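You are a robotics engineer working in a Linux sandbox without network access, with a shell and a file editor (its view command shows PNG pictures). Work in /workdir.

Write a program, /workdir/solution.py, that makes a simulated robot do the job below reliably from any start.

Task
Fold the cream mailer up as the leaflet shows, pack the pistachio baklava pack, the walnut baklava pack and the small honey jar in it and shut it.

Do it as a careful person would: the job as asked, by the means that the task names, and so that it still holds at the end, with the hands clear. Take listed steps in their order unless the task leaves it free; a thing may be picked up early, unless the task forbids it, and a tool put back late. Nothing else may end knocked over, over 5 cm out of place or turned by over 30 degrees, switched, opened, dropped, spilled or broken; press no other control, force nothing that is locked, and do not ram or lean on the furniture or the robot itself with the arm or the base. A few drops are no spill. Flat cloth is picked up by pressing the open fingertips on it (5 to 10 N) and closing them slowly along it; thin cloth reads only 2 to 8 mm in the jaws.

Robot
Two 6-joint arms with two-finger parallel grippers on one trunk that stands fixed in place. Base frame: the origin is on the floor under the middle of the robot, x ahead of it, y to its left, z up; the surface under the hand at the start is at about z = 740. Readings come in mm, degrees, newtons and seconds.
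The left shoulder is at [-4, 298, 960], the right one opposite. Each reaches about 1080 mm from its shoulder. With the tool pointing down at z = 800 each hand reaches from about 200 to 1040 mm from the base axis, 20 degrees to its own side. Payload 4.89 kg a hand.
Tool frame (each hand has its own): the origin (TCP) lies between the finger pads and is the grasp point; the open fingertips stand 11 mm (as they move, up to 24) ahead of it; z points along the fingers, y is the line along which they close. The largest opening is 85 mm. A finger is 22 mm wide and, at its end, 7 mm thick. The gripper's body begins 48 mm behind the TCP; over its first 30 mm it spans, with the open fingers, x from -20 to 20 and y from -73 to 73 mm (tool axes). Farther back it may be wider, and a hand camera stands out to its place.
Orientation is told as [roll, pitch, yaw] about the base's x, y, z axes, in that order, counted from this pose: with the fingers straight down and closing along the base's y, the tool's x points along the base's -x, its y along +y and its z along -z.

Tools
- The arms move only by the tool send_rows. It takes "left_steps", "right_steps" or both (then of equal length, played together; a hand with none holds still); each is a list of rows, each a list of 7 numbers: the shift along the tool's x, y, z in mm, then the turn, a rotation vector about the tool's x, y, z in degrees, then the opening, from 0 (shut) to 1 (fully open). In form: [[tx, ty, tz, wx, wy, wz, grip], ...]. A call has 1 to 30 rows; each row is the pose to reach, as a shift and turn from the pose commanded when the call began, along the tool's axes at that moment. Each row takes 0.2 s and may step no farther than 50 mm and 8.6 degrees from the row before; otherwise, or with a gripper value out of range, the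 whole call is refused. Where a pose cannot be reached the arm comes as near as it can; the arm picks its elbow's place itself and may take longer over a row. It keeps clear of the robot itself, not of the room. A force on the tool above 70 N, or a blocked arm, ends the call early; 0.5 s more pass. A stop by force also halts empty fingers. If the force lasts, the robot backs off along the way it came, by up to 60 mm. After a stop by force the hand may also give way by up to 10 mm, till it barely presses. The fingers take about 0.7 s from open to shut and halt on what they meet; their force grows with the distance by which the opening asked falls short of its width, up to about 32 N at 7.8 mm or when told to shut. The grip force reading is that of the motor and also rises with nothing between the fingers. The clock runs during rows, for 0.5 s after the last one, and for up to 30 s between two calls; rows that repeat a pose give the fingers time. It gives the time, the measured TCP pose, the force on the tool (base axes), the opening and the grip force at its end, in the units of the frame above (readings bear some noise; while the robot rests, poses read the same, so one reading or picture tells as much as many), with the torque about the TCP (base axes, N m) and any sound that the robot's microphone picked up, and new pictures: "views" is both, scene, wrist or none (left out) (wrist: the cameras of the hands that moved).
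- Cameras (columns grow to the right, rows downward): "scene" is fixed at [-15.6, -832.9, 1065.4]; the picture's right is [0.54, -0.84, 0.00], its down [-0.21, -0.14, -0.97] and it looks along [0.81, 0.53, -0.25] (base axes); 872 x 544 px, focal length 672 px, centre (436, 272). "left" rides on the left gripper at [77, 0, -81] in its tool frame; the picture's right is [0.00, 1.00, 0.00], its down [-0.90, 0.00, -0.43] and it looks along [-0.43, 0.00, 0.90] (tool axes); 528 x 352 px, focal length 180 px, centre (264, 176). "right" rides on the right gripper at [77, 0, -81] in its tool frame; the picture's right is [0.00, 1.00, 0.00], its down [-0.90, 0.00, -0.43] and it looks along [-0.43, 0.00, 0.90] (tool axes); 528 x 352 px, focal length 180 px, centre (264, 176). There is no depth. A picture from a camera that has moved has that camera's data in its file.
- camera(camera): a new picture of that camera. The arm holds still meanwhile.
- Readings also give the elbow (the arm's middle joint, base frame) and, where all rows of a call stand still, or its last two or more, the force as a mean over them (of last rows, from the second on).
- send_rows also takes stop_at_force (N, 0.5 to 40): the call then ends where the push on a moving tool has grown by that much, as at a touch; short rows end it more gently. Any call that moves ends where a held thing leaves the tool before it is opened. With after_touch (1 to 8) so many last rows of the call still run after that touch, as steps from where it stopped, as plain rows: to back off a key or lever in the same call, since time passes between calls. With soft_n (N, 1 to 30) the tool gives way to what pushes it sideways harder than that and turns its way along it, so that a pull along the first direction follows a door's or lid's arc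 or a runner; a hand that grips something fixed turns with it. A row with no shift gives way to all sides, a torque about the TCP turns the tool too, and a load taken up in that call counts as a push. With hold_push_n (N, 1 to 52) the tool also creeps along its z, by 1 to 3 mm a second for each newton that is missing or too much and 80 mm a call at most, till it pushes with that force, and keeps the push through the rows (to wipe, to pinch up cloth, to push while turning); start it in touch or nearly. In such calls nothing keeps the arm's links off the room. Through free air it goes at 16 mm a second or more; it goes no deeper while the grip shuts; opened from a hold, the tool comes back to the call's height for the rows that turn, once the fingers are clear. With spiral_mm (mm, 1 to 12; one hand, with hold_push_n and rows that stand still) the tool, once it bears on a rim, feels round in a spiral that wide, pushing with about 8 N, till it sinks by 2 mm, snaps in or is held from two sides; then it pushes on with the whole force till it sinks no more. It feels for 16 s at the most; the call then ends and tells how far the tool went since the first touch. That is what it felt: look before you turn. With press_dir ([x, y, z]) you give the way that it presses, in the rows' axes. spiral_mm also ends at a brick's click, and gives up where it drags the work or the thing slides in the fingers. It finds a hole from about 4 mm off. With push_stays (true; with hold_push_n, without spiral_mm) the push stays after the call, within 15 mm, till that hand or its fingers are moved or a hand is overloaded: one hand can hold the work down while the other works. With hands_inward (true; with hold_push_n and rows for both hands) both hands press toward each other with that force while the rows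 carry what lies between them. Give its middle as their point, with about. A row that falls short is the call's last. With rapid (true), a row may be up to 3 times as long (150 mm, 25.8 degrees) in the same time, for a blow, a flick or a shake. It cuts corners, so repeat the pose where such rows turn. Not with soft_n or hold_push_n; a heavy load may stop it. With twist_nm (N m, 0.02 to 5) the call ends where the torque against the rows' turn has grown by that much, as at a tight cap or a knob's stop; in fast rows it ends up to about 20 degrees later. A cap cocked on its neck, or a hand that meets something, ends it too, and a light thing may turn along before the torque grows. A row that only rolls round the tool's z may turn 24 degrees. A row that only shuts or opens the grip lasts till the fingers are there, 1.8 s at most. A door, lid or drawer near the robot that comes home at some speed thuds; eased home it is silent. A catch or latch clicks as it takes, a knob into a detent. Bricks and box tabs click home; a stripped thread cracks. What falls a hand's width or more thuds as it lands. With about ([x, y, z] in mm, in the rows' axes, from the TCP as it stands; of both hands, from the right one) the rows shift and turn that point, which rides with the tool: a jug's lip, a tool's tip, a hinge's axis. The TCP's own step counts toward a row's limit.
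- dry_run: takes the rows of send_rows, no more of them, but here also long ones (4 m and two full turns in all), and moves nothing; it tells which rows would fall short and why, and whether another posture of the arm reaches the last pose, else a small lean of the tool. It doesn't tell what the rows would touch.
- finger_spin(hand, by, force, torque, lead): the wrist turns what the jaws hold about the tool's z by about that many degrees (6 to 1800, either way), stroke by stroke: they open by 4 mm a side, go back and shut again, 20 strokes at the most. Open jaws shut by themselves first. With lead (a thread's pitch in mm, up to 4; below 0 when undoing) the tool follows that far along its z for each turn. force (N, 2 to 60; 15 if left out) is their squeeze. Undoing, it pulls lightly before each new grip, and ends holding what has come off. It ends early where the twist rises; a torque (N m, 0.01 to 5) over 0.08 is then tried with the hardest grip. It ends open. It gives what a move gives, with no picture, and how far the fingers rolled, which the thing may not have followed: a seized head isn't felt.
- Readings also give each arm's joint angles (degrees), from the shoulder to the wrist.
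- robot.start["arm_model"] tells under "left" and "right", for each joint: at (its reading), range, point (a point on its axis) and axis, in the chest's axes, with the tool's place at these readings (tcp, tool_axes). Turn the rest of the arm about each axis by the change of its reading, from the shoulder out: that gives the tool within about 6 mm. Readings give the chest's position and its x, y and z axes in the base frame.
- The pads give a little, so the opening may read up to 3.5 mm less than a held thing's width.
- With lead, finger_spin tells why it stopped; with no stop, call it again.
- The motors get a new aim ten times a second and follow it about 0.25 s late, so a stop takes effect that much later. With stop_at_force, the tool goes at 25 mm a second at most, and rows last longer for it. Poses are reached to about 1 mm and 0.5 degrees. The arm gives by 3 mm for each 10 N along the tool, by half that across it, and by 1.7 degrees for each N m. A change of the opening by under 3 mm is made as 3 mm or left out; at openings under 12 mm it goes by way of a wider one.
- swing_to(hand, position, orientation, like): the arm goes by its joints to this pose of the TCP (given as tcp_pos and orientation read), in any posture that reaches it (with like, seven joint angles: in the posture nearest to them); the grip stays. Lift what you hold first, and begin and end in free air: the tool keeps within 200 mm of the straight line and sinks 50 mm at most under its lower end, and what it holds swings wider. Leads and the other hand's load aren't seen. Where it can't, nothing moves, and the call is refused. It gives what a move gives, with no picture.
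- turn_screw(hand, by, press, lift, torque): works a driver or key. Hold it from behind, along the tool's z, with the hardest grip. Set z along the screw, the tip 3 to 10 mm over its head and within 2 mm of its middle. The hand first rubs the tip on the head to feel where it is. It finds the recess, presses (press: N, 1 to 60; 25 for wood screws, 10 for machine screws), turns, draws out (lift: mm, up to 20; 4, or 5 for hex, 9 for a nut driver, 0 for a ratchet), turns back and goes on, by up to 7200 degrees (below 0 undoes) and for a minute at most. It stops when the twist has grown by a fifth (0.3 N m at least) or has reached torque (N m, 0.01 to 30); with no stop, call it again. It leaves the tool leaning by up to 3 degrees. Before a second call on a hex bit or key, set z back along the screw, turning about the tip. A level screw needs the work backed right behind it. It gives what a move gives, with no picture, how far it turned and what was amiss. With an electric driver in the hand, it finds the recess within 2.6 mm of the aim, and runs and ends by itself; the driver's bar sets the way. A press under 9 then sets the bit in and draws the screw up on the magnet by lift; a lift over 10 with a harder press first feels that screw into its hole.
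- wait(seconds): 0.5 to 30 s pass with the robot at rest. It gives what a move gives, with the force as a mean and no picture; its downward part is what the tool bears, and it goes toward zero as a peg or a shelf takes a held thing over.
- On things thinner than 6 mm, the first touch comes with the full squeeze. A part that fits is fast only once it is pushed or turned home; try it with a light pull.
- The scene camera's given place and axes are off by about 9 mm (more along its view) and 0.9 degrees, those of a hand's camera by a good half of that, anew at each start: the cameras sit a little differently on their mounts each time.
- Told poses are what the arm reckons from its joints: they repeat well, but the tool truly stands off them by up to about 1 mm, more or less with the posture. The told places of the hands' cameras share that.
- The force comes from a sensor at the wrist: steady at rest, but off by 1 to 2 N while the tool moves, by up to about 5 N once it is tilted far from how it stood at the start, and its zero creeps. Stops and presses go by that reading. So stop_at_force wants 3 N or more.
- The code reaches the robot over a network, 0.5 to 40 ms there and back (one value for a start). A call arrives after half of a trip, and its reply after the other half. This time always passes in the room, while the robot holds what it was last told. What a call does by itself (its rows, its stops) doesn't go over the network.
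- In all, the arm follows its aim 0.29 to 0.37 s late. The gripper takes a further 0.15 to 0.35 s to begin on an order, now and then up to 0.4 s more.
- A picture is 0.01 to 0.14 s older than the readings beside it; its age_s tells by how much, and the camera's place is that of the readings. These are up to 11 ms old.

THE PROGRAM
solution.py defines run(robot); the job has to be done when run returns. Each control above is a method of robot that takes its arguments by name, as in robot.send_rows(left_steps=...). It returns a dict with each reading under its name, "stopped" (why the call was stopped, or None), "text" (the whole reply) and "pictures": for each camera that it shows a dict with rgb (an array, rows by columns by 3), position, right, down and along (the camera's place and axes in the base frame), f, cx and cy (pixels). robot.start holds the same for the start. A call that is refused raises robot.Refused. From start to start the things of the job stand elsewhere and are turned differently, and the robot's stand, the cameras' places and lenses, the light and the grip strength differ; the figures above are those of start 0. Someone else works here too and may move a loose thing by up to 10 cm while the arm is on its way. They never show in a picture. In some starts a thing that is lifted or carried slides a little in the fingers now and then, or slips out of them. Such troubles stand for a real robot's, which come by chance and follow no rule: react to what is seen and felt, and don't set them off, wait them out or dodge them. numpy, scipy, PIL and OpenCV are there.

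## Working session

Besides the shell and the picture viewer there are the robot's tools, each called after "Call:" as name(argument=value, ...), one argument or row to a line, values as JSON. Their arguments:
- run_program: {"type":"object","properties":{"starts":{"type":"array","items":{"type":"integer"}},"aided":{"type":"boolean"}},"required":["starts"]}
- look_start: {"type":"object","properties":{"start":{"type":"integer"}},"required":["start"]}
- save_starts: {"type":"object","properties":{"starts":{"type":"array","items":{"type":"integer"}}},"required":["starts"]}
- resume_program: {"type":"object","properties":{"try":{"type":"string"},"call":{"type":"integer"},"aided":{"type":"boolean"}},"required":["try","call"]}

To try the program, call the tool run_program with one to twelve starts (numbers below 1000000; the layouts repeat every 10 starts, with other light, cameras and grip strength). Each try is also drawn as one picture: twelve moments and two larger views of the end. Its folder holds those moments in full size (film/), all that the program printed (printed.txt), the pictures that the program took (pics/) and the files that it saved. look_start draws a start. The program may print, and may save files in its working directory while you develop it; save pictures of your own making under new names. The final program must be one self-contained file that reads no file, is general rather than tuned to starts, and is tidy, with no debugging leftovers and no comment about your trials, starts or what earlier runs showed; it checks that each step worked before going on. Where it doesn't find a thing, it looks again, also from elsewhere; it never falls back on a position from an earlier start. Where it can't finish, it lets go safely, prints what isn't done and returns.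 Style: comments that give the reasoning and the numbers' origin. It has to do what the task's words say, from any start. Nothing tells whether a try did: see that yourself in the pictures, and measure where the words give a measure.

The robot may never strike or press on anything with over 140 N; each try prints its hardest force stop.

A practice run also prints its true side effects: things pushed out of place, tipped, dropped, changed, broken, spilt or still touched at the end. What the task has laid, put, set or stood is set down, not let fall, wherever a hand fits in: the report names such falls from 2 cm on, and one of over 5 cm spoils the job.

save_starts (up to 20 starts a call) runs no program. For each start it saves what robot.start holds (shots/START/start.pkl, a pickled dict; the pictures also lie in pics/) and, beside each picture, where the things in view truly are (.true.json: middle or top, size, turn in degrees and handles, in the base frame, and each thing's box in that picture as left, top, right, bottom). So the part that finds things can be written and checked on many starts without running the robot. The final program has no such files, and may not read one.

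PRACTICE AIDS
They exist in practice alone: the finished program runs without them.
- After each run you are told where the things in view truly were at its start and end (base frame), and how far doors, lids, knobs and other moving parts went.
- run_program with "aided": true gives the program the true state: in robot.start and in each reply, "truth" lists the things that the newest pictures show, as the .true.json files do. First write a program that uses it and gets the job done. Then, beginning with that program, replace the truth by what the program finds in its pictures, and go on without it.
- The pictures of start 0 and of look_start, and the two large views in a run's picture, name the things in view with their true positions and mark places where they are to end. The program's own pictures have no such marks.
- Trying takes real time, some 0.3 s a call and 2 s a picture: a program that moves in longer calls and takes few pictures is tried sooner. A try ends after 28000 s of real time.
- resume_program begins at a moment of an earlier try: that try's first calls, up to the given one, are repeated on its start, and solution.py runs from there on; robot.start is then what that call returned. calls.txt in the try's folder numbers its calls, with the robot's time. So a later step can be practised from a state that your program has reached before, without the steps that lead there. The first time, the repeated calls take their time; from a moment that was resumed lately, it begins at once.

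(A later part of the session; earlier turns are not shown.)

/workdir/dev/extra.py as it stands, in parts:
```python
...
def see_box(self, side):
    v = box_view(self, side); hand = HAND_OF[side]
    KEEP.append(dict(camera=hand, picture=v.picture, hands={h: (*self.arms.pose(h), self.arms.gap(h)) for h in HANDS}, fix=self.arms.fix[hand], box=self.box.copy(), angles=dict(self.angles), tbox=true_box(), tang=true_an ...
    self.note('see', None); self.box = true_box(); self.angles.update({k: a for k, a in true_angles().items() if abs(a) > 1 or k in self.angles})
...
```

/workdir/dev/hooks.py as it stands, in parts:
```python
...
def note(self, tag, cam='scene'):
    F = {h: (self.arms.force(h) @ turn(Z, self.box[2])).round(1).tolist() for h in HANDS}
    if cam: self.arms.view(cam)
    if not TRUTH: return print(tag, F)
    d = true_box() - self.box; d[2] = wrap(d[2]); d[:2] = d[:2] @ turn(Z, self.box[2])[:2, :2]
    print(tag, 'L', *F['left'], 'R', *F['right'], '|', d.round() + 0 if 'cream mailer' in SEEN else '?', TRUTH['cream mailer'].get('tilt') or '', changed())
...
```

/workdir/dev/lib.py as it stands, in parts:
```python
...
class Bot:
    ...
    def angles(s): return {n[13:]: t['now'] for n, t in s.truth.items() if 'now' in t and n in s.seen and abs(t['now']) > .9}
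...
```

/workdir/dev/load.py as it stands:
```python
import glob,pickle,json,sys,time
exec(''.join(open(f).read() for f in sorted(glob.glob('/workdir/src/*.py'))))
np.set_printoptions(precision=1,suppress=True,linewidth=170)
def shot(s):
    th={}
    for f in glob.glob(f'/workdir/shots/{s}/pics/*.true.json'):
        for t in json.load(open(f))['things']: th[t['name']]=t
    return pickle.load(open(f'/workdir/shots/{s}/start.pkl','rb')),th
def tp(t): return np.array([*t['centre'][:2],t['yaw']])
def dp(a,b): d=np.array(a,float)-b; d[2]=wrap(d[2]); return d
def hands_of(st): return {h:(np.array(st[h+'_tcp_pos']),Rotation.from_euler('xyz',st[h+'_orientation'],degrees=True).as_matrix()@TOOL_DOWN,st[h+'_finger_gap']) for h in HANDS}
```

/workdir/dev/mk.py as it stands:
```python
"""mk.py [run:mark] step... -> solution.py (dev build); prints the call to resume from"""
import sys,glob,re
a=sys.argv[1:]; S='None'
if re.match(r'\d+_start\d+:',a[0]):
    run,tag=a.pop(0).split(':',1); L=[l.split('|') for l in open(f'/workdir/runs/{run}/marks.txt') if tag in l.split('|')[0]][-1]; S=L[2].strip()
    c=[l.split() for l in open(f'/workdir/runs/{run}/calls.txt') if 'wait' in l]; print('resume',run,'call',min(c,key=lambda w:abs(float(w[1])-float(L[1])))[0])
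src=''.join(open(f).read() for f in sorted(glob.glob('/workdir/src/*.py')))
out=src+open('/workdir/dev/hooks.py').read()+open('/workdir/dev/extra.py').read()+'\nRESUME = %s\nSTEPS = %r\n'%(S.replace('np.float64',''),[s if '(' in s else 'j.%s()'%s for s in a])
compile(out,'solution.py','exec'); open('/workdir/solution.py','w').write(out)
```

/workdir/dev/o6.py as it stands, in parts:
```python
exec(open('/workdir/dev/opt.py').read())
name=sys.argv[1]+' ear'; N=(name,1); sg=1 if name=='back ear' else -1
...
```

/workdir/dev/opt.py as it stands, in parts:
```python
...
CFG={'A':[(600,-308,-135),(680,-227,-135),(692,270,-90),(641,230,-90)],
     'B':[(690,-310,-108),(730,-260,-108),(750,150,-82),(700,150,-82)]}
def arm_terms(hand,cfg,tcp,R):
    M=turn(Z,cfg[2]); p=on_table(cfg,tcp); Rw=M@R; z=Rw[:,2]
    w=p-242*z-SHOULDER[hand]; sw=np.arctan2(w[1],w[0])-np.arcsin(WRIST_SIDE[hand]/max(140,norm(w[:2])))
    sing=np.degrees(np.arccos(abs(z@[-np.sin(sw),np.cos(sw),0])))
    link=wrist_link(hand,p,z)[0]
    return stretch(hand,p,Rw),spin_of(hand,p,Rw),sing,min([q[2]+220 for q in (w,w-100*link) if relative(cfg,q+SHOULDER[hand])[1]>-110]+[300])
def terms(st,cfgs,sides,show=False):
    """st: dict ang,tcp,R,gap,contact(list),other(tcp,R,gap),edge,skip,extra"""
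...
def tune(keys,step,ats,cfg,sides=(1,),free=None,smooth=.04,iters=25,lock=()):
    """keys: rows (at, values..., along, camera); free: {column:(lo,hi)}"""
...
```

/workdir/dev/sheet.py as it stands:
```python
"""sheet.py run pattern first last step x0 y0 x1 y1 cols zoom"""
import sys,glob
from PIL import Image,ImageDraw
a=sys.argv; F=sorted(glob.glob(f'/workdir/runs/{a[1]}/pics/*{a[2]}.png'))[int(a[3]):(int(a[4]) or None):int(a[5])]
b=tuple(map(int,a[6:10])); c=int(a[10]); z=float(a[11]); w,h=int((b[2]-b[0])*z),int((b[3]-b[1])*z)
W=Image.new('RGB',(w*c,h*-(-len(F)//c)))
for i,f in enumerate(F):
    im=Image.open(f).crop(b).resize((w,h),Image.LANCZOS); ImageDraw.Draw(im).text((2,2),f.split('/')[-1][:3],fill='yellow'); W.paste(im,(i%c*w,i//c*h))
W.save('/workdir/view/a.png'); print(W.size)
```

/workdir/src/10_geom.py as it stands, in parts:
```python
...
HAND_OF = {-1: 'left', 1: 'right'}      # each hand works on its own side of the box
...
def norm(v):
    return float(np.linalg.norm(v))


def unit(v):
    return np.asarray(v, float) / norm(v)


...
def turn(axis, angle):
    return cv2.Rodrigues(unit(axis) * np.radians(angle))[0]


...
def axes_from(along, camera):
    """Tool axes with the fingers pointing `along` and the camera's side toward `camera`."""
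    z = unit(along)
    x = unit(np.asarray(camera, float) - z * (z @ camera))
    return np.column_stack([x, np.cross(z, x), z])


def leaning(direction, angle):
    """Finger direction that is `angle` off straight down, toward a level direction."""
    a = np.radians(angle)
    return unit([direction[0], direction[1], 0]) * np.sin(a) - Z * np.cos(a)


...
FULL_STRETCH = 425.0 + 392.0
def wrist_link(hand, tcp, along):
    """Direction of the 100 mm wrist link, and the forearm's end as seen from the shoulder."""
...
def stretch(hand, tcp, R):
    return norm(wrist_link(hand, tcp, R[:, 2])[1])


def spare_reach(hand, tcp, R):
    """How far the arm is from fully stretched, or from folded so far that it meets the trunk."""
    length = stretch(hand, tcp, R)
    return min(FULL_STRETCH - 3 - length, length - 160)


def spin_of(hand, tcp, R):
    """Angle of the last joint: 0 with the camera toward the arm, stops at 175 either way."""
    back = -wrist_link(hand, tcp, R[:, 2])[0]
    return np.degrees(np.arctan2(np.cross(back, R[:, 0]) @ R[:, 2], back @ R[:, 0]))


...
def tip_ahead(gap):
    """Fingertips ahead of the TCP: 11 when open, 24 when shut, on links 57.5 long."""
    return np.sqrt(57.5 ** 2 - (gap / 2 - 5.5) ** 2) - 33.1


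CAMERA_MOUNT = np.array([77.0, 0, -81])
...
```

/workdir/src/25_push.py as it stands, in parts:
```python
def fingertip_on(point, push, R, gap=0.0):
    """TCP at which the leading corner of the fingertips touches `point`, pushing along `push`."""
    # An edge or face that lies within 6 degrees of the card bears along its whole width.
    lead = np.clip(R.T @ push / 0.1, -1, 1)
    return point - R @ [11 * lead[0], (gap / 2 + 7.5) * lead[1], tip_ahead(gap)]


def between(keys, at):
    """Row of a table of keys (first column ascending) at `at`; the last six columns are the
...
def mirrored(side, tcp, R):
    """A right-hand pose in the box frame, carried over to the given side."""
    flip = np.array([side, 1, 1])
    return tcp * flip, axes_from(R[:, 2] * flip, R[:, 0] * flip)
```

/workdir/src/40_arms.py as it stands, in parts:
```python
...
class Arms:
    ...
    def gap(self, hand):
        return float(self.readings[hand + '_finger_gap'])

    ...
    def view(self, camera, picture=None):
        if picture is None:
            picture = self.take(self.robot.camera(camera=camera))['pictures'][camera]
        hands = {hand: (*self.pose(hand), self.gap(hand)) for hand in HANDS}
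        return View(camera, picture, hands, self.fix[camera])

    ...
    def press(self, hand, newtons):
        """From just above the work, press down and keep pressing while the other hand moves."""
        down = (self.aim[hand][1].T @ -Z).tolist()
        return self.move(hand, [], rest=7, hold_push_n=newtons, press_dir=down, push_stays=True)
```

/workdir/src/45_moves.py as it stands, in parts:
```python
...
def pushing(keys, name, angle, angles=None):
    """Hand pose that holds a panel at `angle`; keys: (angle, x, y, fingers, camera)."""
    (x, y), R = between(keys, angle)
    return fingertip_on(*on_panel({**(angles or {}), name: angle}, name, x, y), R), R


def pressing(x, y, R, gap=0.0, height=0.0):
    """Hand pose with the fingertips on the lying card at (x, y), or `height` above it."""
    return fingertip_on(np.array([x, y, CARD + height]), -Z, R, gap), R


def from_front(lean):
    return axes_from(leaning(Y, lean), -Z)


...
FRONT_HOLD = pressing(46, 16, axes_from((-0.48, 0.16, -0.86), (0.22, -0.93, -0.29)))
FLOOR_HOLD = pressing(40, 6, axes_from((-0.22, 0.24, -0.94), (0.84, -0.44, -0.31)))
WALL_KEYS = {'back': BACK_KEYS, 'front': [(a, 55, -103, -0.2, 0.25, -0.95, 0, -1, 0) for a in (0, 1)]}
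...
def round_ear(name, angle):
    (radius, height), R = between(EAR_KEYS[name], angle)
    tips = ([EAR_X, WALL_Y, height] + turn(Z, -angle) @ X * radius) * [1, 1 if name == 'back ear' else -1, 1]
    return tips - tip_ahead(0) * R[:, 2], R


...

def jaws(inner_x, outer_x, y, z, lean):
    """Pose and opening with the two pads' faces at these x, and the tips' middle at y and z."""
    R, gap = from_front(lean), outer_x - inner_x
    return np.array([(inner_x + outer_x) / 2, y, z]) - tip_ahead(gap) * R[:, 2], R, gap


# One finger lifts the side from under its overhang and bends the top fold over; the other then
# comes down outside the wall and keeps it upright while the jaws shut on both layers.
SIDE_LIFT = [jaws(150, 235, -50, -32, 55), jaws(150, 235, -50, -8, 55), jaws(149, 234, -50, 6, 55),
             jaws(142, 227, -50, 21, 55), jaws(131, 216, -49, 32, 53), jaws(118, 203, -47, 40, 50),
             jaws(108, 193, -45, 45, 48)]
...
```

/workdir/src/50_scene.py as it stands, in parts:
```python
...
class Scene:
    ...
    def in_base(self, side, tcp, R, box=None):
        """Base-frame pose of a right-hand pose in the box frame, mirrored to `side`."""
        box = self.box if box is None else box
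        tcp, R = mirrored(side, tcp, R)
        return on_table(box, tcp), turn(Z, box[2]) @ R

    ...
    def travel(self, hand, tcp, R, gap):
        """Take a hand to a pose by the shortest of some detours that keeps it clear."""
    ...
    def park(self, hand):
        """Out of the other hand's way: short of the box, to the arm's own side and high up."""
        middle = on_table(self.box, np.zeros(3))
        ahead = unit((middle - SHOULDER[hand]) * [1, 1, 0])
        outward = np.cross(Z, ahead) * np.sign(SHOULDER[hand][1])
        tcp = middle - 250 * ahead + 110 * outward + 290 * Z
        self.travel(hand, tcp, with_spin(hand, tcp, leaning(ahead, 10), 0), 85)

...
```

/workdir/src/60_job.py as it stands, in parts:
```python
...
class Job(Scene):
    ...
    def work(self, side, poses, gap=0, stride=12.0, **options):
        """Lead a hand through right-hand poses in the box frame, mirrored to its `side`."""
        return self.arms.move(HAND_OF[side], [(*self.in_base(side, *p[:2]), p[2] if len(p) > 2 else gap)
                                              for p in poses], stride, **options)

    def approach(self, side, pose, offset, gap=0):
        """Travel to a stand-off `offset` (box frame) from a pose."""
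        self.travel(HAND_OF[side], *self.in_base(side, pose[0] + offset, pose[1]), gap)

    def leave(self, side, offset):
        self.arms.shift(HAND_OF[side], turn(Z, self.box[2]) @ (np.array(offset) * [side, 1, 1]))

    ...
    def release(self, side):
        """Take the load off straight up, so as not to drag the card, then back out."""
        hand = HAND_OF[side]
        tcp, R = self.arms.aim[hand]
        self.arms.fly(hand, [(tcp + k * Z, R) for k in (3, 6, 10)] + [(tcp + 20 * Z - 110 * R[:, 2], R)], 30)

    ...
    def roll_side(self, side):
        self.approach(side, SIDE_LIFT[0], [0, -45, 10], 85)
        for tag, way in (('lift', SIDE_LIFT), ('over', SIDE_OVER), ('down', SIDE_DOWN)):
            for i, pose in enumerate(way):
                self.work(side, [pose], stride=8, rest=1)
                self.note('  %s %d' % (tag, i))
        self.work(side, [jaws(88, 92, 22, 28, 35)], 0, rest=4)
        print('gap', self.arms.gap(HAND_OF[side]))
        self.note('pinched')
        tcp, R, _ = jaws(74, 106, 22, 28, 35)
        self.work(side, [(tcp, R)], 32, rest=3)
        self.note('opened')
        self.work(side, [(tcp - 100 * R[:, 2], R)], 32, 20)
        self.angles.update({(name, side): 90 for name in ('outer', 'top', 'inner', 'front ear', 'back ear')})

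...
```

```bash
cd /workdir; python3 - <<'EOF'
p='src/10_geom.py'; s=open(p).read()
a=s.index("def spare_reach"); b=s.index("def spin_of")
s=s[:a]+'''def spare_reach(hand, tcp, R):
    """How far the arm is from fully stretched, and its wrist from the column under the shoulder.

    dry_run shows the wrist to meet that column within 175 mm, and a little sooner lower down.
    """
    x, y, z = end = wrist_link(hand, tcp, R[:, 2])[1]
    return min(FULL_STRETCH - 3 - norm(end), norm([x, y, max(z, 0)]) - 175 + 0.1 * min(z, 0))


'''+s[b:]
open(p,'w').write(s)
p='src/45_moves.py'; s=open(p).read()
a=s.index("def jaws"); b=s.index("# One finger lifts")
s=s[:a]+'''def jaws(inner_x, gap, y, z, lean, yaw=0):
    """Pose and opening with the tip of the inner pad, the one toward the box, at (inner_x, y, z)."""
    R = turn(Z, yaw) @ from_front(lean)
    return np.array([inner_x, y, z]) + turn(Z, yaw) @ X * gap / 2 - tip_ahead(gap) * R[:, 2], R, gap


'''+s[b:]
a=s.index("SIDE_LIFT = ")
s=s[:a]+'''SIDE_LIFT = [jaws(*row) for row in (
    (152, 85, -49, -32, 50, -22), (152, 85, -49, -8, 50, -22), (151, 85, -49, 6, 50, -22),
    (144, 85, -49, 21, 50, -22), (133, 85, -48, 32, 50, -18), (120, 85, -46, 40, 50, -10), (108, 85, -45, 45, 48))]
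SIDE_OVER = [jaws(*row) for row in (
    (108, 85, -41, 75, 43), (106, 85, -35, 105, 38), (90, 85, -30, 110, 35), (72, 85, -22, 100, 35),
    (62, 85, -10, 86, 35), (60, 80, 2, 72, 35))]
SIDE_DOWN = [jaws(*row) for row in (
    (66, 72, 14, 58, 35), (70, 64, 20, 44, 35), (66, 50, 22, 42, 35), (60, 38, 22, 42, 35),
    (70, 26, 22, 34, 35), (79, 16, 22, 28, 35))]
'''
open(p,'w').write(s)
p='src/60_job.py'; s=open(p).read()
s=s.replace("jaws(88, 92, 22, 28, 35)], 0","jaws(90, 0, 22, 28, 35)], 0").replace("jaws(74, 106, 22, 28, 35)","jaws(74, 32, 22, 28, 35)")
s=s.replace("self.approach(side, SIDE_LIFT[0], [0, -45, 10], 85)","self.approach(side, SIDE_LIFT[0], [-10, -35, 10], 85)")
open(p,'w').write(s)
p='dev/opt.py'; s=open(p).read()
s=s.replace("return stretch(hand,p,Rw),spin_of","f=wrist_link(hand,p,z)[1]; inn=norm([f[0],f[1],max(f[2],0)])+.1*min(f[2],0)\n    return stretch(hand,p,Rw) if inn>500 else inn,spin_of")
open(p,'w').write(s)
EOF
cat > dev/o7.py <<'EOF'
exec(open('/workdir/dev/opt.py').read())
B={'back':88,'front':91,'lid':-10,('wing',1):8,('back ear',1):86,('back ear',-1):86,('front ear',1):86,('front ear',-1):86}
H=(*mirrored(-1,*FLOOR_HOLD),0)
P0=SIDE_LIFT[0]
for p,R,g in [(P0[0]+[-10,-35,10],*P0[1:])]+SIDE_LIFT+SIDE_OVER+SIDE_DOWN: print(terms(dict(ang=B,skip=(('outer',1),('top',1),('inner',1)),tcp=p,R=R,gap=g,other=H,edge=-32),CFG['A'],(1,-1),True))
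EOF
python3 dev/o7.py;  python3 dev/mk.py 024_start8:right_wall "j.roll_side(1); j.see_box(1)"
```

```text
link/('front ear', 1) 42(9) | table pad 42 things 99 | other 136 | reach 201..586 spin -7..93 sing 40 low 300
link/floor 18(9) | table pad 7 things 99 | other 130 | reach 211..604 spin -7..86 sing 40 low 300
link/front 21(9) | table pad 7 things 99 | other 124 | reach 213..597 spin -7..86 sing 40 low 300
link/front 21(9) | table pad 16 things 99 | other 121 | reach 216..594 spin -7..86 sing 40 low 300
link/('front ear', 1) 14(9) | table pad 24 things 99 | other 114 | reach 225..598 spin -8..87 sing 40 low 300
link/front 12(9) | table pad 31 things 99 | other 106 | reach 224..597 spin -5..81 sing 40 low 300
back/('front ear', 1) 13(9) | table pad 37 things 99 | other 97 | reach 213..592 spin 0..67 sing 42 low 300
back/('front ear', 1) 2(9) | table pad 42 things 99 | other 89 | reach 199..597 spin 8..52 sing 48 low 300
back/front 11(9) | table pad 70 things 99 | other 91 | reach 207..606 spin 9..51 sing 53 low 300
pad/front 37(9) | table pad 99 things 99 | other 93 | reach 218..624 spin 9..51 sing 58 low 300
pad/('front ear', 1) 43(9) | table pad 104 things 99 | other 77 | reach 241..635 spin 8..51 sing 61 low 300
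pad/front 38(9) | table pad 94 things 99 | other 56 | reach 260..640 spin 6..52 sing 61 low 300
pad/('front ear', 1) 36(9) | table pad 80 things 99 | other 44 | reach 273..655 spin 5..51 sing 61 low 300
inner/front 35(9) | table pad 66 things 99 | other 37 | reach 281..665 spin 4..50 sing 61 low 300
pad/('back ear', 1) 26(9) | table pad 52 things 99 | other 42 | reach 283..671 spin 4..49 sing 61 low 300
pad/('back ear', 1) 20(9) | table pad 38 things 99 | other 44 | reach 285..676 spin 4..48 sing 62 low 300
pad/('back ear', 1) 21(9) | table pad 36 things 99 | other 36 | reach 295..682 spin 3..49 sing 61 low 300
pad/('back ear', 1) 3(9) | table pad 36 things 99 | other 25 | reach 306..691 spin 2..50 sing 61 low 300
pad/('back ear', 1) 1(9) | table pad 28 things 99 | other 31 | reach 301..687 spin 2..50 sing 61 low 300
pad/('back ear', 1) 0(9) | table pad 22 things 99 | other 35 | reach 297..684 spin 3..50 sing 61 low 300
resume 024_start8 call 130
```

Call:
resume_program(
  try="024_start8",
  call=130,
  aided=true,
)

```text
start 8: the program ran to its end; ended at 300 s after 47 calls; force stops 0; side effects: gift box is still touched; picture: runs/027_start8/film.png
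truly, at the start (base frame, mm): cream mailer middle [699.0, -322.0, 741.0], turned -126.0 degrees; pistachio baklava pack middle [934.0, -87.0, 754.0], turned -95.0 degrees; cream mailer inside top [702.0, -324.0, 743.0], turned -126.0 degrees; walnut baklava pack middle [978.0, -278.0, 754.0], turned -11.0 degrees; small honey jar middle [618.0, -639.0, 756.0], turned -164.0 degrees; cream mailer right front ear middle [562.0, -365.0, 741.0], turned to -0.0 degrees (shut 90.0, open 0.0); cream mailer right inner wall middle [587.0, -477.0, 741.0], turned to 0.0 degrees (shut 90.0, open 0.0); cream mailer right wall top middle [607.0, -450.0, 741.0], turned to 0.0 degrees (shut 90.0, open 0.0); cream mailer right outer wall middle [626.0, -422.0, 741.0], turned to -0.0 degrees (shut 90.0, open 0.0); cream mailer left front ear middle [697.0, -178.0, 741.0], turned to -0.0 degrees (shut 90.0, open 0.0); cream mailer front wall middle [629.0, -271.0, 741.0], turned to 0.0 degrees (shut 90.0, open 0.0); cream mailer right back ear middle [701.0, -465.0, 741.0], turned to 0.0 degrees (shut 90.0, open 0.0); cream mailer left wall top middle [791.0, -194.0, 741.0], turned to 0.0 degrees (shut 90.0, open 0.0); cream mailer left inner wall middle [811.0, -167.0, 741.0], turned to 0.0 degrees (shut 90.0, open 0.0); cream mailer left outer wall middle [772.0, -221.0, 741.0], turned to -0.0 degrees (shut 90.0, open 0.0)
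truly, at the end (base frame, mm): cream mailer middle [606.0, -301.0, 741.0], turned -137.0 degrees; pistachio baklava pack middle [934.0, -87.0, 754.0], turned -95.0 degrees; cream mailer inside top [609.0, -304.0, 743.0], turned -137.0 degrees; walnut baklava pack middle [978.0, -278.0, 754.0], turned -11.0 degrees; small honey jar middle [618.0, -639.0, 756.0], turned -164.0 degrees; cream mailer left back ear middle [697.0, -262.0, 772.0], turned to 83.7 degrees (shut 90.0, open 0.0); cream mailer back wall middle [647.0, -344.0, 772.0], turned to 86.1 degrees (shut 90.0, open 0.0); cream mailer left front ear middle [651.0, -215.0, 771.0], turned to 86.5 degrees (shut 90.0, open 0.0); cream mailer front wall middle [567.0, -260.0, 772.0], turned to 89.3 degrees (shut 90.0, open 0.0); cream mailer left outer wall middle [696.0, -216.0, 741.0], turned to 0.1 degrees (shut 90.0, open 0.0); cream mailer lid middle [657.0, -355.0, 856.0], turned to -9.9 degrees (shut 90.0, open 0.0); cream mailer left wall top middle [721.0, -193.0, 742.0], turned to 0.0 degrees (shut 90.0, open 0.0); cream mailer left lid wing middle [733.0, -283.0, 856.0], turned to 0.0 degrees (shut 90.0, open 0.0); cream mailer right back ear middle [562.0, -389.0, 772.0], turned to 83.6 degrees (shut 90.0, open 0.0); cream mailer right front ear middle [518.0, -341.0, 771.0], turned to 86.1 degrees (shut 90.0, open 0.0); cream mailer right inner wall middle [530.0, -373.0, 812.0], turned to 38.2 degrees (shut 90.0, open 0.0)
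truly, parts that move: cream mailer right front ear turns from 90 (shut) to 0 (open) degrees: -0 at the start, -0 to 90.1 on the way, 86.1 at the end; cream mailer right inner wall turns from 90 (shut) to 0 (open) degrees: 0 at the start, -0.1 to 71.2 on the way, 38.2 at the end; cream mailer right wall top turns from 90 (shut) to 0 (open) degrees: 0 at the start, 0 to 98.3 on the way, 56.3 at the end; cream mailer right outer wall turns from 90 (shut) to 0 (open) degrees: -0 at the start, -0 to 90.4 on the way, 51.4 at the end; cream mailer left front ear turns from 90 (shut) to 0 (open) degrees: -0 at the start, -0 to 86.5 on the way, 86.5 at the end; cream mailer front wall turns from 90 (shut) to 0 (open) degrees: 0 at the start, 0 to 90.9 on the way, 89.3 at the end; cream mailer right back ear turns from 90 (shut) to 0 (open) degrees: 0 at the start, 0 to 90.1 on the way, 83.6 at the end; cream mailer left wall top turns from 90 (shut) to 0 (open) degrees: 0 at the start, 0 to 0 on the way, 0 at the end
  lift 0 L -0.0 -2.8 30.4 R 0.5 -0.8 -1.0 | [0. 0. 0.]  beL=84 back=88 feL=86 front=91 lid=-10 feR=86
  lift 1 L -0.2 -2.8 30.8 R -0.2 -2.1 -4.3 | [0. 0. 0.]  oR=17
  lift 2 L 0.1 -1.1 31.7 R 0.5 -3.0 -4.6 | [1. 1. 0.]  oR=32
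  lift 3 L 0.4 -0.8 31.9 R 1.6 -3.3 -4.2 | [1. 1. 0.]  back=87 front=90 oR=51 feR=86
  lift 4 L 0.2 -0.8 31.9 R 2.1 -0.6 -1.4 | [1. 1. 0.]  back=86 oR=67 feR=88
  lift 5 L 0.3 -0.7 31.9 R 2.2 -1.5 -2.8 | [1. 1. 0.]  oR=82 feR=89 beR=88
  lift 6 L 0.2 -0.7 31.8 R 4.8 -0.8 -2.5 | [1. 1. 0.]  oR=90 feR=90 beR=90
  over 0 L 0.3 -0.6 31.7 R 1.0 -0.4 -2.0 | [1. 1. 0.]  tR=2
  over 1 L 0.4 -0.8 32.1 R 1.4 0.0 -1.6 | [1. 1. 0.]  iR=3 tR=3 oR=89
  over 2 L 0.3 -0.6 31.9 R 2.2 0.6 -1.5 | [1. 1. 0.]  iR=9 tR=10 oR=90 wR=8
  over 3 L 0.7 -0.5 31.7 R 2.5 -1.5 -0.1 | [1. 1. 0.]  iR=13 tR=28
  over 4 L 0.2 -0.4 31.7 R 1.6 -1.8 0.6 | [1. 1. 0.]  iR=12 tR=49
  over 5 L 0.4 -0.4 31.5 R 1.7 -1.0 0.9 | [1. 1. 0.]  iR=10 tR=74
  down 0 L 0.4 -0.1 31.5 R -0.2 -3.2 3.3 | [1. 1. 0.]  iR=21 tR=92 oR=86 beR=89
  down 1 L 0.2 -0.3 31.5 R -1.1 -1.9 1.0 | [1. 1. 0.]  iR=44 tR=97 oR=89
  down 2 L 0.2 -0.5 31.7 R 0.0 0.0 0.2 | [1. 1. 0.]  iR=43
  down 3 L 0.3 -0.3 31.3 R 0.3 -0.7 -0.1 | [1. 1. 0.]  iR=37
  down 4 L 0.2 -0.5 31.8 R -0.5 0.5 0.9 | [1. 1. 0.]  iR=53 tR=98
  down 5 L 0.1 -0.1 31.4 R -3.4 -1.0 8.6 | [1. 1. 0.]  iR=64
gap 20.5
pinched L 0.9 -0.2 31.8 R -11.7 -0.1 6.9 | [1. 1. 0.]  iR=71 tR=92
opened L 0.5 -0.8 31.8 R -1.7 0.1 -1.2 | [1. 1. 0.]  iR=70
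see L 0.6 -0.7 32.0 R 0.1 -0.1 -1.6 | [1. 1. 0.]  iR=38 oR=51 feR=86
```

```bash
cd /workdir; cat >> dev/extra.py <<'EOF'
def closeup(j, side, eye, target, up=18):
    hand = HAND_OF[side]; eye = np.array(eye, float); R = axes_from(unit(np.array(target) - eye), -Z) @ turn(Y, up)
    j.travel(hand, *j.in_base(side, eye - R @ CAMERA_MOUNT, R), 85); return j.arms.view(hand)
def tabs(j):
    j.release(-1); j.park('right')
    for tip, R in (([215, 42, 14], axes_from(leaning(Y, 15), -Y)), ([110, -2, 75], axes_from(leaning(Y, 12), -Y))):
        j.travel('left', *j.in_base(-1, tip - 11 * R[:, 2], R), 85); j.arms.view('left')
EOF
python3 dev/mk.py 027_start8:roll_side "tabs(j)"
```

```text
resume 027_start8 call 177
```

Call:
resume_program(
  try="027_start8",
  call=177,
  aided=true,
)

```text
start 8: the program ran to its end; ended at 312 s after 7 calls; force stops 0; side effects: none; picture: runs/028_start8/film.png
truly, at the start (base frame, mm): cream mailer middle [699.0, -322.0, 741.0], turned -126.0 degrees; pistachio baklava pack middle [934.0, -87.0, 754.0], turned -95.0 degrees; cream mailer inside top [702.0, -324.0, 743.0], turned -126.0 degrees; walnut baklava pack middle [978.0, -278.0, 754.0], turned -11.0 degrees; small honey jar middle [618.0, -639.0, 756.0], turned -164.0 degrees; cream mailer right front ear middle [562.0, -365.0, 741.0], turned to -0.0 degrees (shut 90.0, open 0.0); cream mailer right inner wall middle [587.0, -477.0, 741.0], turned to 0.0 degrees (shut 90.0, open 0.0); cream mailer right wall top middle [607.0, -450.0, 741.0], turned to 0.0 degrees (shut 90.0, open 0.0); cream mailer right outer wall middle [626.0, -422.0, 741.0], turned to -0.0 degrees (shut 90.0, open 0.0); cream mailer left front ear middle [697.0,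 -178.0, 741.0], turned to -0.0 degrees (shut 90.0, open 0.0); cream mailer front wall middle [629.0, -271.0, 741.0], turned to 0.0 degrees (shut 90.0, open 0.0); cream mailer right back ear middle [701.0, -465.0, 741.0], turned to 0.0 degrees (shut 90.0, open 0.0); cream mailer left wall top middle [791.0, -194.0, 741.0], turned to 0.0 degrees (shut 90.0, open 0.0); cream mailer left inner wall middle [811.0, -167.0, 741.0], turned to 0.0 degrees (shut 90.0, open 0.0); cream mailer left outer wall middle [772.0, -221.0, 741.0], turned to -0.0 degrees (shut 90.0, open 0.0)
truly, at the end (base frame, mm): cream mailer middle [605.0, -299.0, 741.0], turned -136.0 degrees; pistachio baklava pack middle [934.0, -87.0, 754.0], turned -95.0 degrees; cream mailer inside top [608.0, -302.0, 743.0], turned -136.0 degrees; walnut baklava pack middle [978.0, -278.0, 754.0], turned -11.0 degrees; small honey jar middle [618.0, -639.0, 756.0], turned -164.0 degrees; cream mailer left front ear middle [649.0, -213.0, 771.0], turned to 86.5 degrees (shut 90.0, open 0.0); cream mailer left back ear middle [696.0, -259.0, 773.0], turned to 83.7 degrees (shut 90.0, open 0.0); cream mailer left lid wing middle [732.0, -281.0, 856.0], turned to 0.0 degrees (shut 90.0, open 0.0); cream mailer left outer wall middle [695.0, -213.0, 742.0], turned to 0.0 degrees (shut 90.0, open 0.0); cream mailer left wall top middle [719.0, -190.0, 742.0], turned to 0.0 degrees (shut 90.0, open 0.0); cream mailer left inner wall middle [744.0, -167.0, 742.0], turned to 0.0 degrees (shut 90.0, open 0.0); cream mailer front wall middle [566.0, -258.0, 772.0], turned to 89.3 degrees (shut 90.0, open 0.0); cream mailer back wall middle [646.0, -341.0, 772.0], turned to 85.5 degrees (shut 90.0, open 0.0); cream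 mailer lid middle [657.0, -353.0, 856.0], turned to -9.9 degrees (shut 90.0, open 0.0); cream mailer tuck flap middle [671.0, -368.0, 935.0], turned to -0.0 degrees (shut 90.0, open 0.0); cream mailer right front ear middle [517.0, -339.0, 771.0], turned to 86.1 degrees (shut 90.0, open 0.0)
truly, parts that move: cream mailer right front ear turns from 90 (shut) to 0 (open) degrees: -0 at the start, -0 to 90.1 on the way, 86.1 at the end; cream mailer right inner wall turns from 90 (shut) to 0 (open) degrees: 0 at the start, -0.1 to 71.2 on the way, 38.2 at the end; cream mailer right wall top turns from 90 (shut) to 0 (open) degrees: 0 at the start, 0 to 98.3 on the way, 56.3 at the end; cream mailer right outer wall turns from 90 (shut) to 0 (open) degrees: -0 at the start, -0 to 90.4 on the way, 51.4 at the end; cream mailer left front ear turns from 90 (shut) to 0 (open) degrees: -0 at the start, -0 to 86.5 on the way, 86.5 at the end; cream mailer front wall turns from 90 (shut) to 0 (open) degrees: 0 at the start, 0 to 90.9 on the way, 89.3 at the end; cream mailer right back ear turns from 90 (shut) to 0 (open) degrees: 0 at the start, 0 to 90.1 on the way, 83.6 at the end; cream mailer left wall top turns from 90 (shut) to 0 (open) degrees: 0 at the start, 0 to 0 on the way, 0 at the end
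```

```bash
cd /workdir; python3 dev/sheet.py 028_start8 left 0 0 1 60 0 470 260 2 1.6
```

```text
(1312, 416)
```

View /workdir/view/a.png

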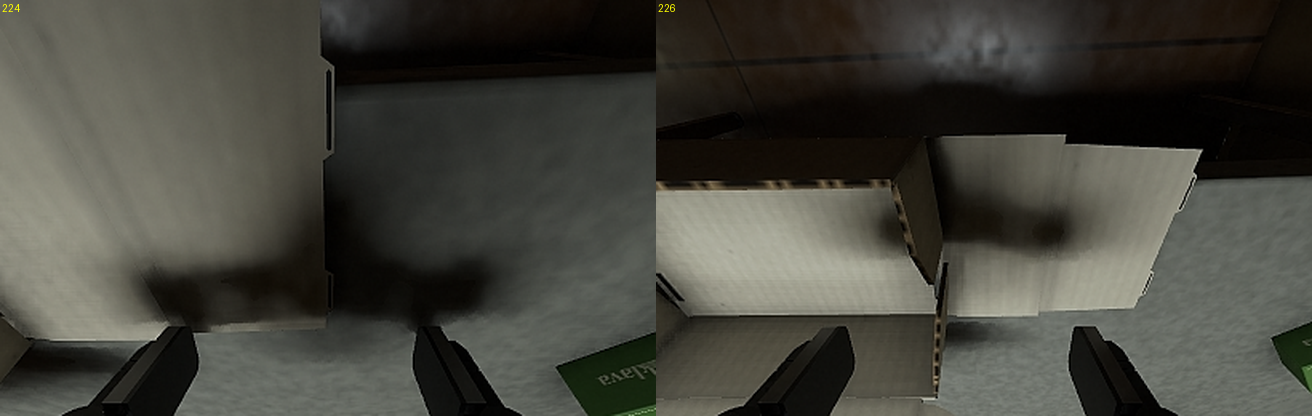

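```bash
cd /workdir
python3 - <<'EOF'
p='src/45_moves.py'; s=open(p).read()
a=s.index("SIDE_OVER = ")
s=s[:a]+'''SIDE_OVER = [jaws(*row) for row in (
    (108, 85, -41, 75, 43), (106, 85, -35, 110, 36), (91, 85, -32, 114, 33), (77, 85, -28, 111, 30),
    (59, 85, -20, 95, 26), (48, 78, -10, 76, 22), (45, 66, -2, 62, 20))]
SIDE_DOWN = [jaws(*row) for row in (
    (45, 54, 4, 52, 20), (47, 49, 8, 42, 20), (52, 44, 8, 30, 20), (60, 36, 8, 20, 20), (67, 29, 8, 13, 20))]
'''
open(p,'w').write(s)
EOF
cat > dev/o4.py <<'EOF'
exec(open('/workdir/dev/opt.py').read())
B={'back':88,'front':91,'lid':-10,('wing',1):8,('wing',-1):8,('back ear',1):88,('back ear',-1):88,('front ear',1):88,('front ear',-1):88}
DONE={**B,('outer',1):90,('top',1):90,('inner',1):90}
W=[(*round_ear('back ear',148),0),(*round_ear('front ear',148),0),SIDE_OVER[-1],SIDE_DOWN[0],SIDE_DOWN[2],(*pushing(WALL_KEYS['front'],'front',95),0)]
W=[(*mirrored(-1,p,R),g) for p,R,g in W]
def one(H): return [H[0],(1e3,*H[0][1:])]
def hold(H,a):
    (x,y),R=between(one(H),0); c=np.array([x,y,3]); p=fingertip_on(c,-Z,R)
    return dict(ang=[B,DONE][a%2],tcp=p,R=R,contact=[c],other=W[a//2],edge=-30,low=-9,want=9)
for cam in eval(sys.argv[1]):
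    k=(0,45,8,-.25,.24,-.94,*cam); tune([k,(1e3,*k[1:])],hold,range(12),'A',(1,-1),free={1:(20,55),2:(-10,30)},smooth=0,lock=(1,))
EOF
python3 dev/o4.py "[(0.84,-0.44,-0.31)]" & python3 dev/o4.py "[(0.3,-0.9,-0.3)]" > /tmp/b.txt; wait; cat /tmp/b.txt
```

```text
cost 58.3
    (0, 23, 9, -0.38, 0.17, -0.91, 0.75, -0.51, -0.41),
    (1000, 45, 8, -0.25, 0.24, -0.94, 0.84, -0.44, -0.31),
   1 coupler/('inner', 1) 8(9) | table pad 3 things 99 | other 39 | reach 324..756 spin -19..70 sing 65 low 210
   3 coupler/('inner', 1) 8(9) | table pad 3 things 99 | other 36 | reach 324..756 spin -19..70 sing 65 low 210
   5 coupler/('inner', 1) 8(9) | table pad 3 things 99 | other 23 | reach 324..756 spin -19..70 sing 65 low 210
   7 coupler/('inner', 1) 8(9) | table pad 3 things 99 | other 18 | reach 324..756 spin -19..70 sing 65 low 210
   9 coupler/('inner', 1) 8(9) | table pad 3 things 99 | other 21 | reach 324..756 spin -19..70 sing 65 low 210
  11 coupler/('inner', 1) 8(9) | table pad 3 things 99 | other 34 | reach 324..756 spin -19..70 sing 65 low 210
cost 74.4
    (0, 24, 14, -0.35, 0.26, -0.9, 0.75, -0.5, -0.43),
    (1000, 45, 8, -0.25, 0.24, -0.94, 0.3, -0.9, -0.3),
   1 coupler/('top', 1) 7(9) | table pad 3 things 99 | other 40 | reach 320..743 spin -19..69 sing 66 low 247
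   3 coupler/('top', 1) 7(9) | table pad 3 things 99 | other 37 | reach 320..743 spin -19..69 sing 66 low 247
   5 coupler/('top', 1) 7(9) | table pad 3 things 99 | other 24 | reach 320..743 spin -19..69 sing 66 low 247
   7 coupler/('top', 1) 7(9) | table pad 3 things 99 | other 19 | reach 320..743 spin -19..69 sing 66 low 247
   9 coupler/('top', 1) 7(9) | table pad 3 things 99 | other 19 | reach 320..743 spin -19..69 sing 66 low 247
  11 coupler/('top', 1) 7(9) | table pad 3 things 99 | other 37 | reach 320..743 spin -19..69 sing 66 low 247
```

```bash
cd /workdir; python3 - <<'EOF'
p='src/45_moves.py'; s=open(p).read()
s=s.replace("FLOOR_HOLD = pressing(40, 6, axes_from((-0.22, 0.24, -0.94), (0.84, -0.44, -0.31)))","FLOOR_HOLD = pressing(24, 9, axes_from((-0.38, 0.17, -0.91), (0.75, -0.51, -0.41)))")
open(p,'w').write(s)
p='src/60_job.py'; s=open(p).read()
a=s.index("        for tag, way in (('lift'"); b=s.index("        self.angles.update({(name, side): 90")
s=s[:a]+'''        self.work(side, SIDE_LIFT + SIDE_OVER[:-2], stride=8)
        for i, pose in enumerate(SIDE_OVER[-2:] + SIDE_DOWN):
            self.work(side, [pose], stride=8, rest=1)
            self.note('  %d' % i)
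        self.work(side, [jaws(80, 14, 8, 13, 20), jaws(89, 0, 8, 13, 20)], stride=3, rest=4)
        self.note('pinched %.1f' % self.arms.gap(HAND_OF[side]))
        for k in range(3):
            self.work(side, [jaws(89, 0, 8, 13, 20, yaw) for yaw in (7, -7, 0)], rest=1)
            self.note('wiggled %.1f' % self.arms.gap(HAND_OF[side]))
        tcp, R, _ = jaws(74, 32, 8, 13, 20)
        self.work(side, [(tcp, R)], 32, rest=3)
        self.note('opened')
        self.work(side, [(tcp - 100 * R[:, 2], R)], 32, 20)
'''+s[b:]
open(p,'w').write(s)
EOF
python3 dev/mk.py 024_start8:right_wall "j.release(-1); j.hold(-1, FLOOR_HOLD, 32); j.see_box(1)" "j.roll_side(1); j.see_box(1)"
```

```text
resume 024_start8 call 130
```

Call:
resume_program(
  try="024_start8",
  call=130,
  aided=true,
)

```text
start 8: the program ran to its end; ended at 306 s after 38 calls; force stops 0; side effects: gift box is still touched; picture: runs/029_start8/film.png
truly, at the start (base frame, mm): cream mailer middle [699.0, -322.0, 741.0], turned -126.0 degrees; pistachio baklava pack middle [934.0, -87.0, 754.0], turned -95.0 degrees; cream mailer inside top [702.0, -324.0, 743.0], turned -126.0 degrees; walnut baklava pack middle [978.0, -278.0, 754.0], turned -11.0 degrees; small honey jar middle [618.0, -639.0, 756.0], turned -164.0 degrees; cream mailer right front ear middle [562.0, -365.0, 741.0], turned to -0.0 degrees (shut 90.0, open 0.0); cream mailer right inner wall middle [587.0, -477.0, 741.0], turned to 0.0 degrees (shut 90.0, open 0.0); cream mailer right wall top middle [607.0, -450.0, 741.0], turned to 0.0 degrees (shut 90.0, open 0.0); cream mailer right outer wall middle [626.0, -422.0, 741.0], turned to -0.0 degrees (shut 90.0, open 0.0); cream mailer left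 front ear middle [697.0, -178.0, 741.0], turned to -0.0 degrees (shut 90.0, open 0.0); cream mailer front wall middle [629.0, -271.0, 741.0], turned to 0.0 degrees (shut 90.0, open 0.0); cream mailer right back ear middle [701.0, -465.0, 741.0], turned to 0.0 degrees (shut 90.0, open 0.0); cream mailer left wall top middle [791.0, -194.0, 741.0], turned to 0.0 degrees (shut 90.0, open 0.0); cream mailer left inner wall middle [811.0, -167.0, 741.0], turned to 0.0 degrees (shut 90.0, open 0.0); cream mailer left outer wall middle [772.0, -221.0, 741.0], turned to -0.0 degrees (shut 90.0, open 0.0)
truly, at the end (base frame, mm): cream mailer middle [607.0, -300.0, 741.0], turned -136.0 degrees; pistachio baklava pack middle [934.0, -87.0, 754.0], turned -95.0 degrees; cream mailer inside top [610.0, -303.0, 743.0], turned -136.0 degrees; walnut baklava pack middle [978.0, -278.0, 754.0], turned -11.0 degrees; small honey jar middle [618.0, -639.0, 756.0], turned -164.0 degrees; cream mailer back wall middle [648.0, -342.0, 772.0], turned to 86.3 degrees (shut 90.0, open 0.0); cream mailer front wall middle [568.0, -259.0, 772.0], turned to 89.3 degrees (shut 90.0, open 0.0); cream mailer left back ear middle [697.0, -260.0, 772.0], turned to 83.7 degrees (shut 90.0, open 0.0); cream mailer left front ear middle [651.0, -214.0, 771.0], turned to 86.5 degrees (shut 90.0, open 0.0); cream mailer left outer wall middle [697.0, -214.0, 741.0], turned to 0.0 degrees (shut 90.0, open 0.0); cream mailer lid middle [658.0, -353.0, 856.0], turned to -9.9 degrees (shut 90.0, open 0.0); cream mailer right outer wall middle [540.0, -364.0, 772.0], turned to 89.6 degrees (shut 90.0, open 0.0); cream mailer right wall top middle [542.0, -362.0, 803.0], turned to 78.4 degrees (shut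 90.0, open 0.0); cream mailer right front ear middle [520.0, -339.0, 771.0], turned to 89.5 degrees (shut 90.0, open 0.0); cream mailer left lid wing middle [733.0, -281.0, 856.0], turned to 0.0 degrees (shut 90.0, open 0.0); cream mailer left wall top middle [721.0, -191.0, 742.0], turned to 0.0 degrees (shut 90.0, open 0.0)
truly, parts that move: cream mailer right front ear turns from 90 (shut) to 0 (open) degrees: -0 at the start, -0 to 90 on the way, 89.5 at the end; cream mailer right inner wall turns from 90 (shut) to 0 (open) degrees: 0 at the start, -0.1 to 108.3 on the way, 100.9 at the end; cream mailer right wall top turns from 90 (shut) to 0 (open) degrees: 0 at the start, 0 to 98.7 on the way, 78.4 at the end; cream mailer right outer wall turns from 90 (shut) to 0 (open) degrees: -0 at the start, -0 to 90.4 on the way, 89.6 at the end; cream mailer left front ear turns from 90 (shut) to 0 (open) degrees: -0 at the start, -0 to 86.5 on the way, 86.5 at the end; cream mailer front wall turns from 90 (shut) to 0 (open) degrees: 0 at the start, 0 to 90.9 on the way, 89.3 at the end; cream mailer right back ear turns from 90 (shut) to 0 (open) degrees: 0 at the start, 0 to 91.3 on the way, 89.5 at the end; cream mailer left wall top turns from 90 (shut) to 0 (open) degrees: 0 at the start, 0 to 0 on the way, 0 at the end
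see L 1.2 -11.3 31.4 R 0.7 -0.1 -1.4 | [-1. -2.  0.]  feL=86 lid=-10 beL=84 front=91 back=87 feR=86 beR=84
  0 L 1.5 -5.7 31.6 R 1.6 -0.5 0.3 | [0. 3. 1.]  front=89 back=85 wR=8 feR=90 beR=90 oR=90 iR=11 tR=69
  1 L 1.5 -5.6 31.4 R 0.4 -0.6 0.2 | [0. 3. 1.]  iR=10 tR=86
  2 L 1.5 -5.5 31.7 R 0.3 -1.1 0.6 | [0. 3. 1.]  oR=88 iR=13 tR=96
  3 L 1.5 -5.1 31.5 R 0.2 -1.8 1.1 | [0. 3. 1.]  beR=91 oR=90 iR=22 tR=98
  4 L 1.5 -5.2 31.7 R -1.3 -1.1 0.5 | [0. 3. 1.]  back=86 iR=36
  5 L 1.4 -5.1 31.6 R -0.8 0.2 0.7 | [0. 3. 1.]  iR=50
  6 L 1.7 -5.1 31.7 R -1.7 -1.3 0.2 | [0. 3. 1.]  iR=60
pinched 9.7 L 1.2 -4.6 31.3 R 6.1 0.2 5.0 | [0. 3. 1.]  beR=90 iR=108 tR=72
wiggled 9.7 L 1.1 -4.3 31.3 R 7.1 0.1 4.8 | [0. 3. 1.]  
wiggled 9.7 L 1.3 -4.1 31.1 R 4.1 0.3 3.7 | [0. 3. 1.]  iR=107 tR=73
wiggled 9.7 L 1.0 -4.4 31.5 R 4.4 0.9 0.8 | [0. 3. 1.]  
opened L 0.8 -4.7 31.6 R 0.1 -0.8 -1.2 | [0. 3. 1.]  iR=102 tR=78
see L 0.9 -4.3 31.4 R 0.7 -0.1 -1.0 | [0. 3. 1.]
```

```bash
cd /workdir; cat >> dev/extra.py <<'EOF'
def press_top(j, side):
    R = from_front(15); h = HAND_OF[side]
    pose = pressing(88, 0, R, 0, 64)
    j.approach(side, pose, 25 * Z); j.work(side, [pose], rest=1); j.note('above')
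    for n in (6, 12, 25):
        r = j.arms.press(h, n); print([l for l in r['text'].split('\n') if not l.startswith(('left', 'right', 'chest'))], [k for k in r if not k.startswith(('left', 'right', 'chest'))]); j.note('press %d z=%.1f' % (n, j.arms.pose(h)[0][2] - pose[0][2] - 740))
    j.leave(side, [0, 0, 30]); j.note('off'); j.see_box(side)
EOF
python3 dev/mk.py 029_start8:roll_side "press_top(j,1)"
```

```text
resume 029_start8 call 168
```

Call:
resume_program(
  try="029_start8",
  call=168,
  aided=true,
)

```text
start 8: the program ran to its end; ended at 321 s after 14 calls; force stops 0; side effects: gift box is still touched; picture: runs/030_start8/film.png
truly, at the start (base frame, mm): cream mailer middle [699.0, -322.0, 741.0], turned -126.0 degrees; pistachio baklava pack middle [934.0, -87.0, 754.0], turned -95.0 degrees; cream mailer inside top [702.0, -324.0, 743.0], turned -126.0 degrees; walnut baklava pack middle [978.0, -278.0, 754.0], turned -11.0 degrees; small honey jar middle [618.0, -639.0, 756.0], turned -164.0 degrees; cream mailer right front ear middle [562.0, -365.0, 741.0], turned to -0.0 degrees (shut 90.0, open 0.0); cream mailer right inner wall middle [587.0, -477.0, 741.0], turned to 0.0 degrees (shut 90.0, open 0.0); cream mailer right wall top middle [607.0, -450.0, 741.0], turned to 0.0 degrees (shut 90.0, open 0.0); cream mailer right outer wall middle [626.0, -422.0, 741.0], turned to -0.0 degrees (shut 90.0, open 0.0); cream mailer left front ear middle [697.0, -178.0, 741.0], turned to -0.0 degrees (shut 90.0, open 0.0); cream mailer front wall middle [629.0, -271.0, 741.0], turned to 0.0 degrees (shut 90.0, open 0.0); cream mailer right back ear middle [701.0, -465.0, 741.0], turned to 0.0 degrees (shut 90.0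, open 0.0); cream mailer left wall top middle [791.0, -194.0, 741.0], turned to 0.0 degrees (shut 90.0, open 0.0); cream mailer left inner wall middle [811.0, -167.0, 741.0], turned to 0.0 degrees (shut 90.0, open 0.0); cream mailer left outer wall middle [772.0, -221.0, 741.0], turned to -0.0 degrees (shut 90.0, open 0.0)
truly, at the end (base frame, mm): cream mailer middle [607.0, -300.0, 741.0], turned -136.0 degrees; pistachio baklava pack middle [934.0, -87.0, 754.0], turned -95.0 degrees; cream mailer inside top [610.0, -303.0, 743.0], turned -136.0 degrees; walnut baklava pack middle [978.0, -278.0, 754.0], turned -11.0 degrees; small honey jar middle [618.0, -639.0, 756.0], turned -164.0 degrees; cream mailer back wall middle [647.0, -341.0, 772.0], turned to 88.0 degrees (shut 90.0, open 0.0); cream mailer front wall middle [568.0, -259.0, 772.0], turned to 89.3 degrees (shut 90.0, open 0.0); cream mailer left back ear middle [697.0, -259.0, 771.0], turned to 83.7 degrees (shut 90.0, open 0.0); cream mailer left front ear middle [651.0, -214.0, 771.0], turned to 86.5 degrees (shut 90.0, open 0.0); cream mailer left outer wall middle [697.0, -214.0, 741.0], turned to 0.0 degrees (shut 90.0, open 0.0); cream mailer lid middle [656.0, -350.0, 856.0], turned to -9.9 degrees (shut 90.0, open 0.0); cream mailer right outer wall middle [540.0, -364.0, 772.0], turned to 89.5 degrees (shut 90.0, open 0.0); cream mailer right wall top middle [542.0, -362.0, 802.0], turned to 92.6 degrees (shut 90.0, open 0.0); cream mailer right front ear middle [520.0, -339.0, 771.0], turned to 89.5 degrees (shut 90.0, open 0.0); cream mailer left lid wing middle [731.0, -278.0, 857.0], turned to 0.0 degrees (shut 90.0, open 0.0); cream mailer left wall top middle [721.0, -191.0, 742.0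], turned to 0.0 degrees (shut 90.0, open 0.0)
truly, parts that move: cream mailer right front ear turns from 90 (shut) to 0 (open) degrees: -0 at the start, -0 to 90 on the way, 89.5 at the end; cream mailer right inner wall turns from 90 (shut) to 0 (open) degrees: 0 at the start, -0.1 to 108.3 on the way, 86.7 at the end; cream mailer right wall top turns from 90 (shut) to 0 (open) degrees: 0 at the start, 0 to 98.7 on the way, 92.6 at the end; cream mailer right outer wall turns from 90 (shut) to 0 (open) degrees: -0 at the start, -0 to 90.4 on the way, 89.5 at the end; cream mailer left front ear turns from 90 (shut) to 0 (open) degrees: -0 at the start, -0 to 86.5 on the way, 86.5 at the end; cream mailer front wall turns from 90 (shut) to 0 (open) degrees: 0 at the start, 0 to 90.9 on the way, 89.3 at the end; cream mailer right back ear turns from 90 (shut) to 0 (open) degrees: 0 at the start, 0 to 91.3 on the way, 89.5 at the end; cream mailer left wall top turns from 90 (shut) to 0 (open) degrees: 0 at the start, 0 to 0 on the way, 0 at the end
above L 0.6 -4.2 31.2 R -0.1 0.1 -0.7 | [0. 0. 0.]  back=86 tR=78 wR=8 front=89 beL=84 feL=86 iR=101 oR=90 beR=90 feR=90
   ! heard: click, click
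['t: 311.9', 'heard: click, click'] ['stopped', 'text', 't', 'heard', 'truth', 'pictures']
press 6 z=-3.2 L 0.8 -3.7 31.1 R 1.0 0.2 5.7 | [0. 0. 0.]  back=88 tR=81 iR=98
['t: 314.0'] ['stopped', 'text', 't', 'truth', 'pictures']
press 12 z=-3.4 L 0.6 -3.3 31.0 R 0.9 -0.4 12.5 | [0. 0. 0.]  
['t: 316.1'] ['stopped', 'text', 't', 'truth', 'pictures']
press 25 z=-4.2 L 0.5 -2.7 30.4 R 0.7 -1.5 24.4 | [0. 0. 0.]  tR=94 iR=87
off L 0.3 -3.7 31.7 R 0.2 -0.3 -1.3 | [0. 0. 0.]  tR=93
see L 0.3 -3.8 31.2 R -0.0 0.3 -2.0 | [0. 0. 0.]  lid=-10
```

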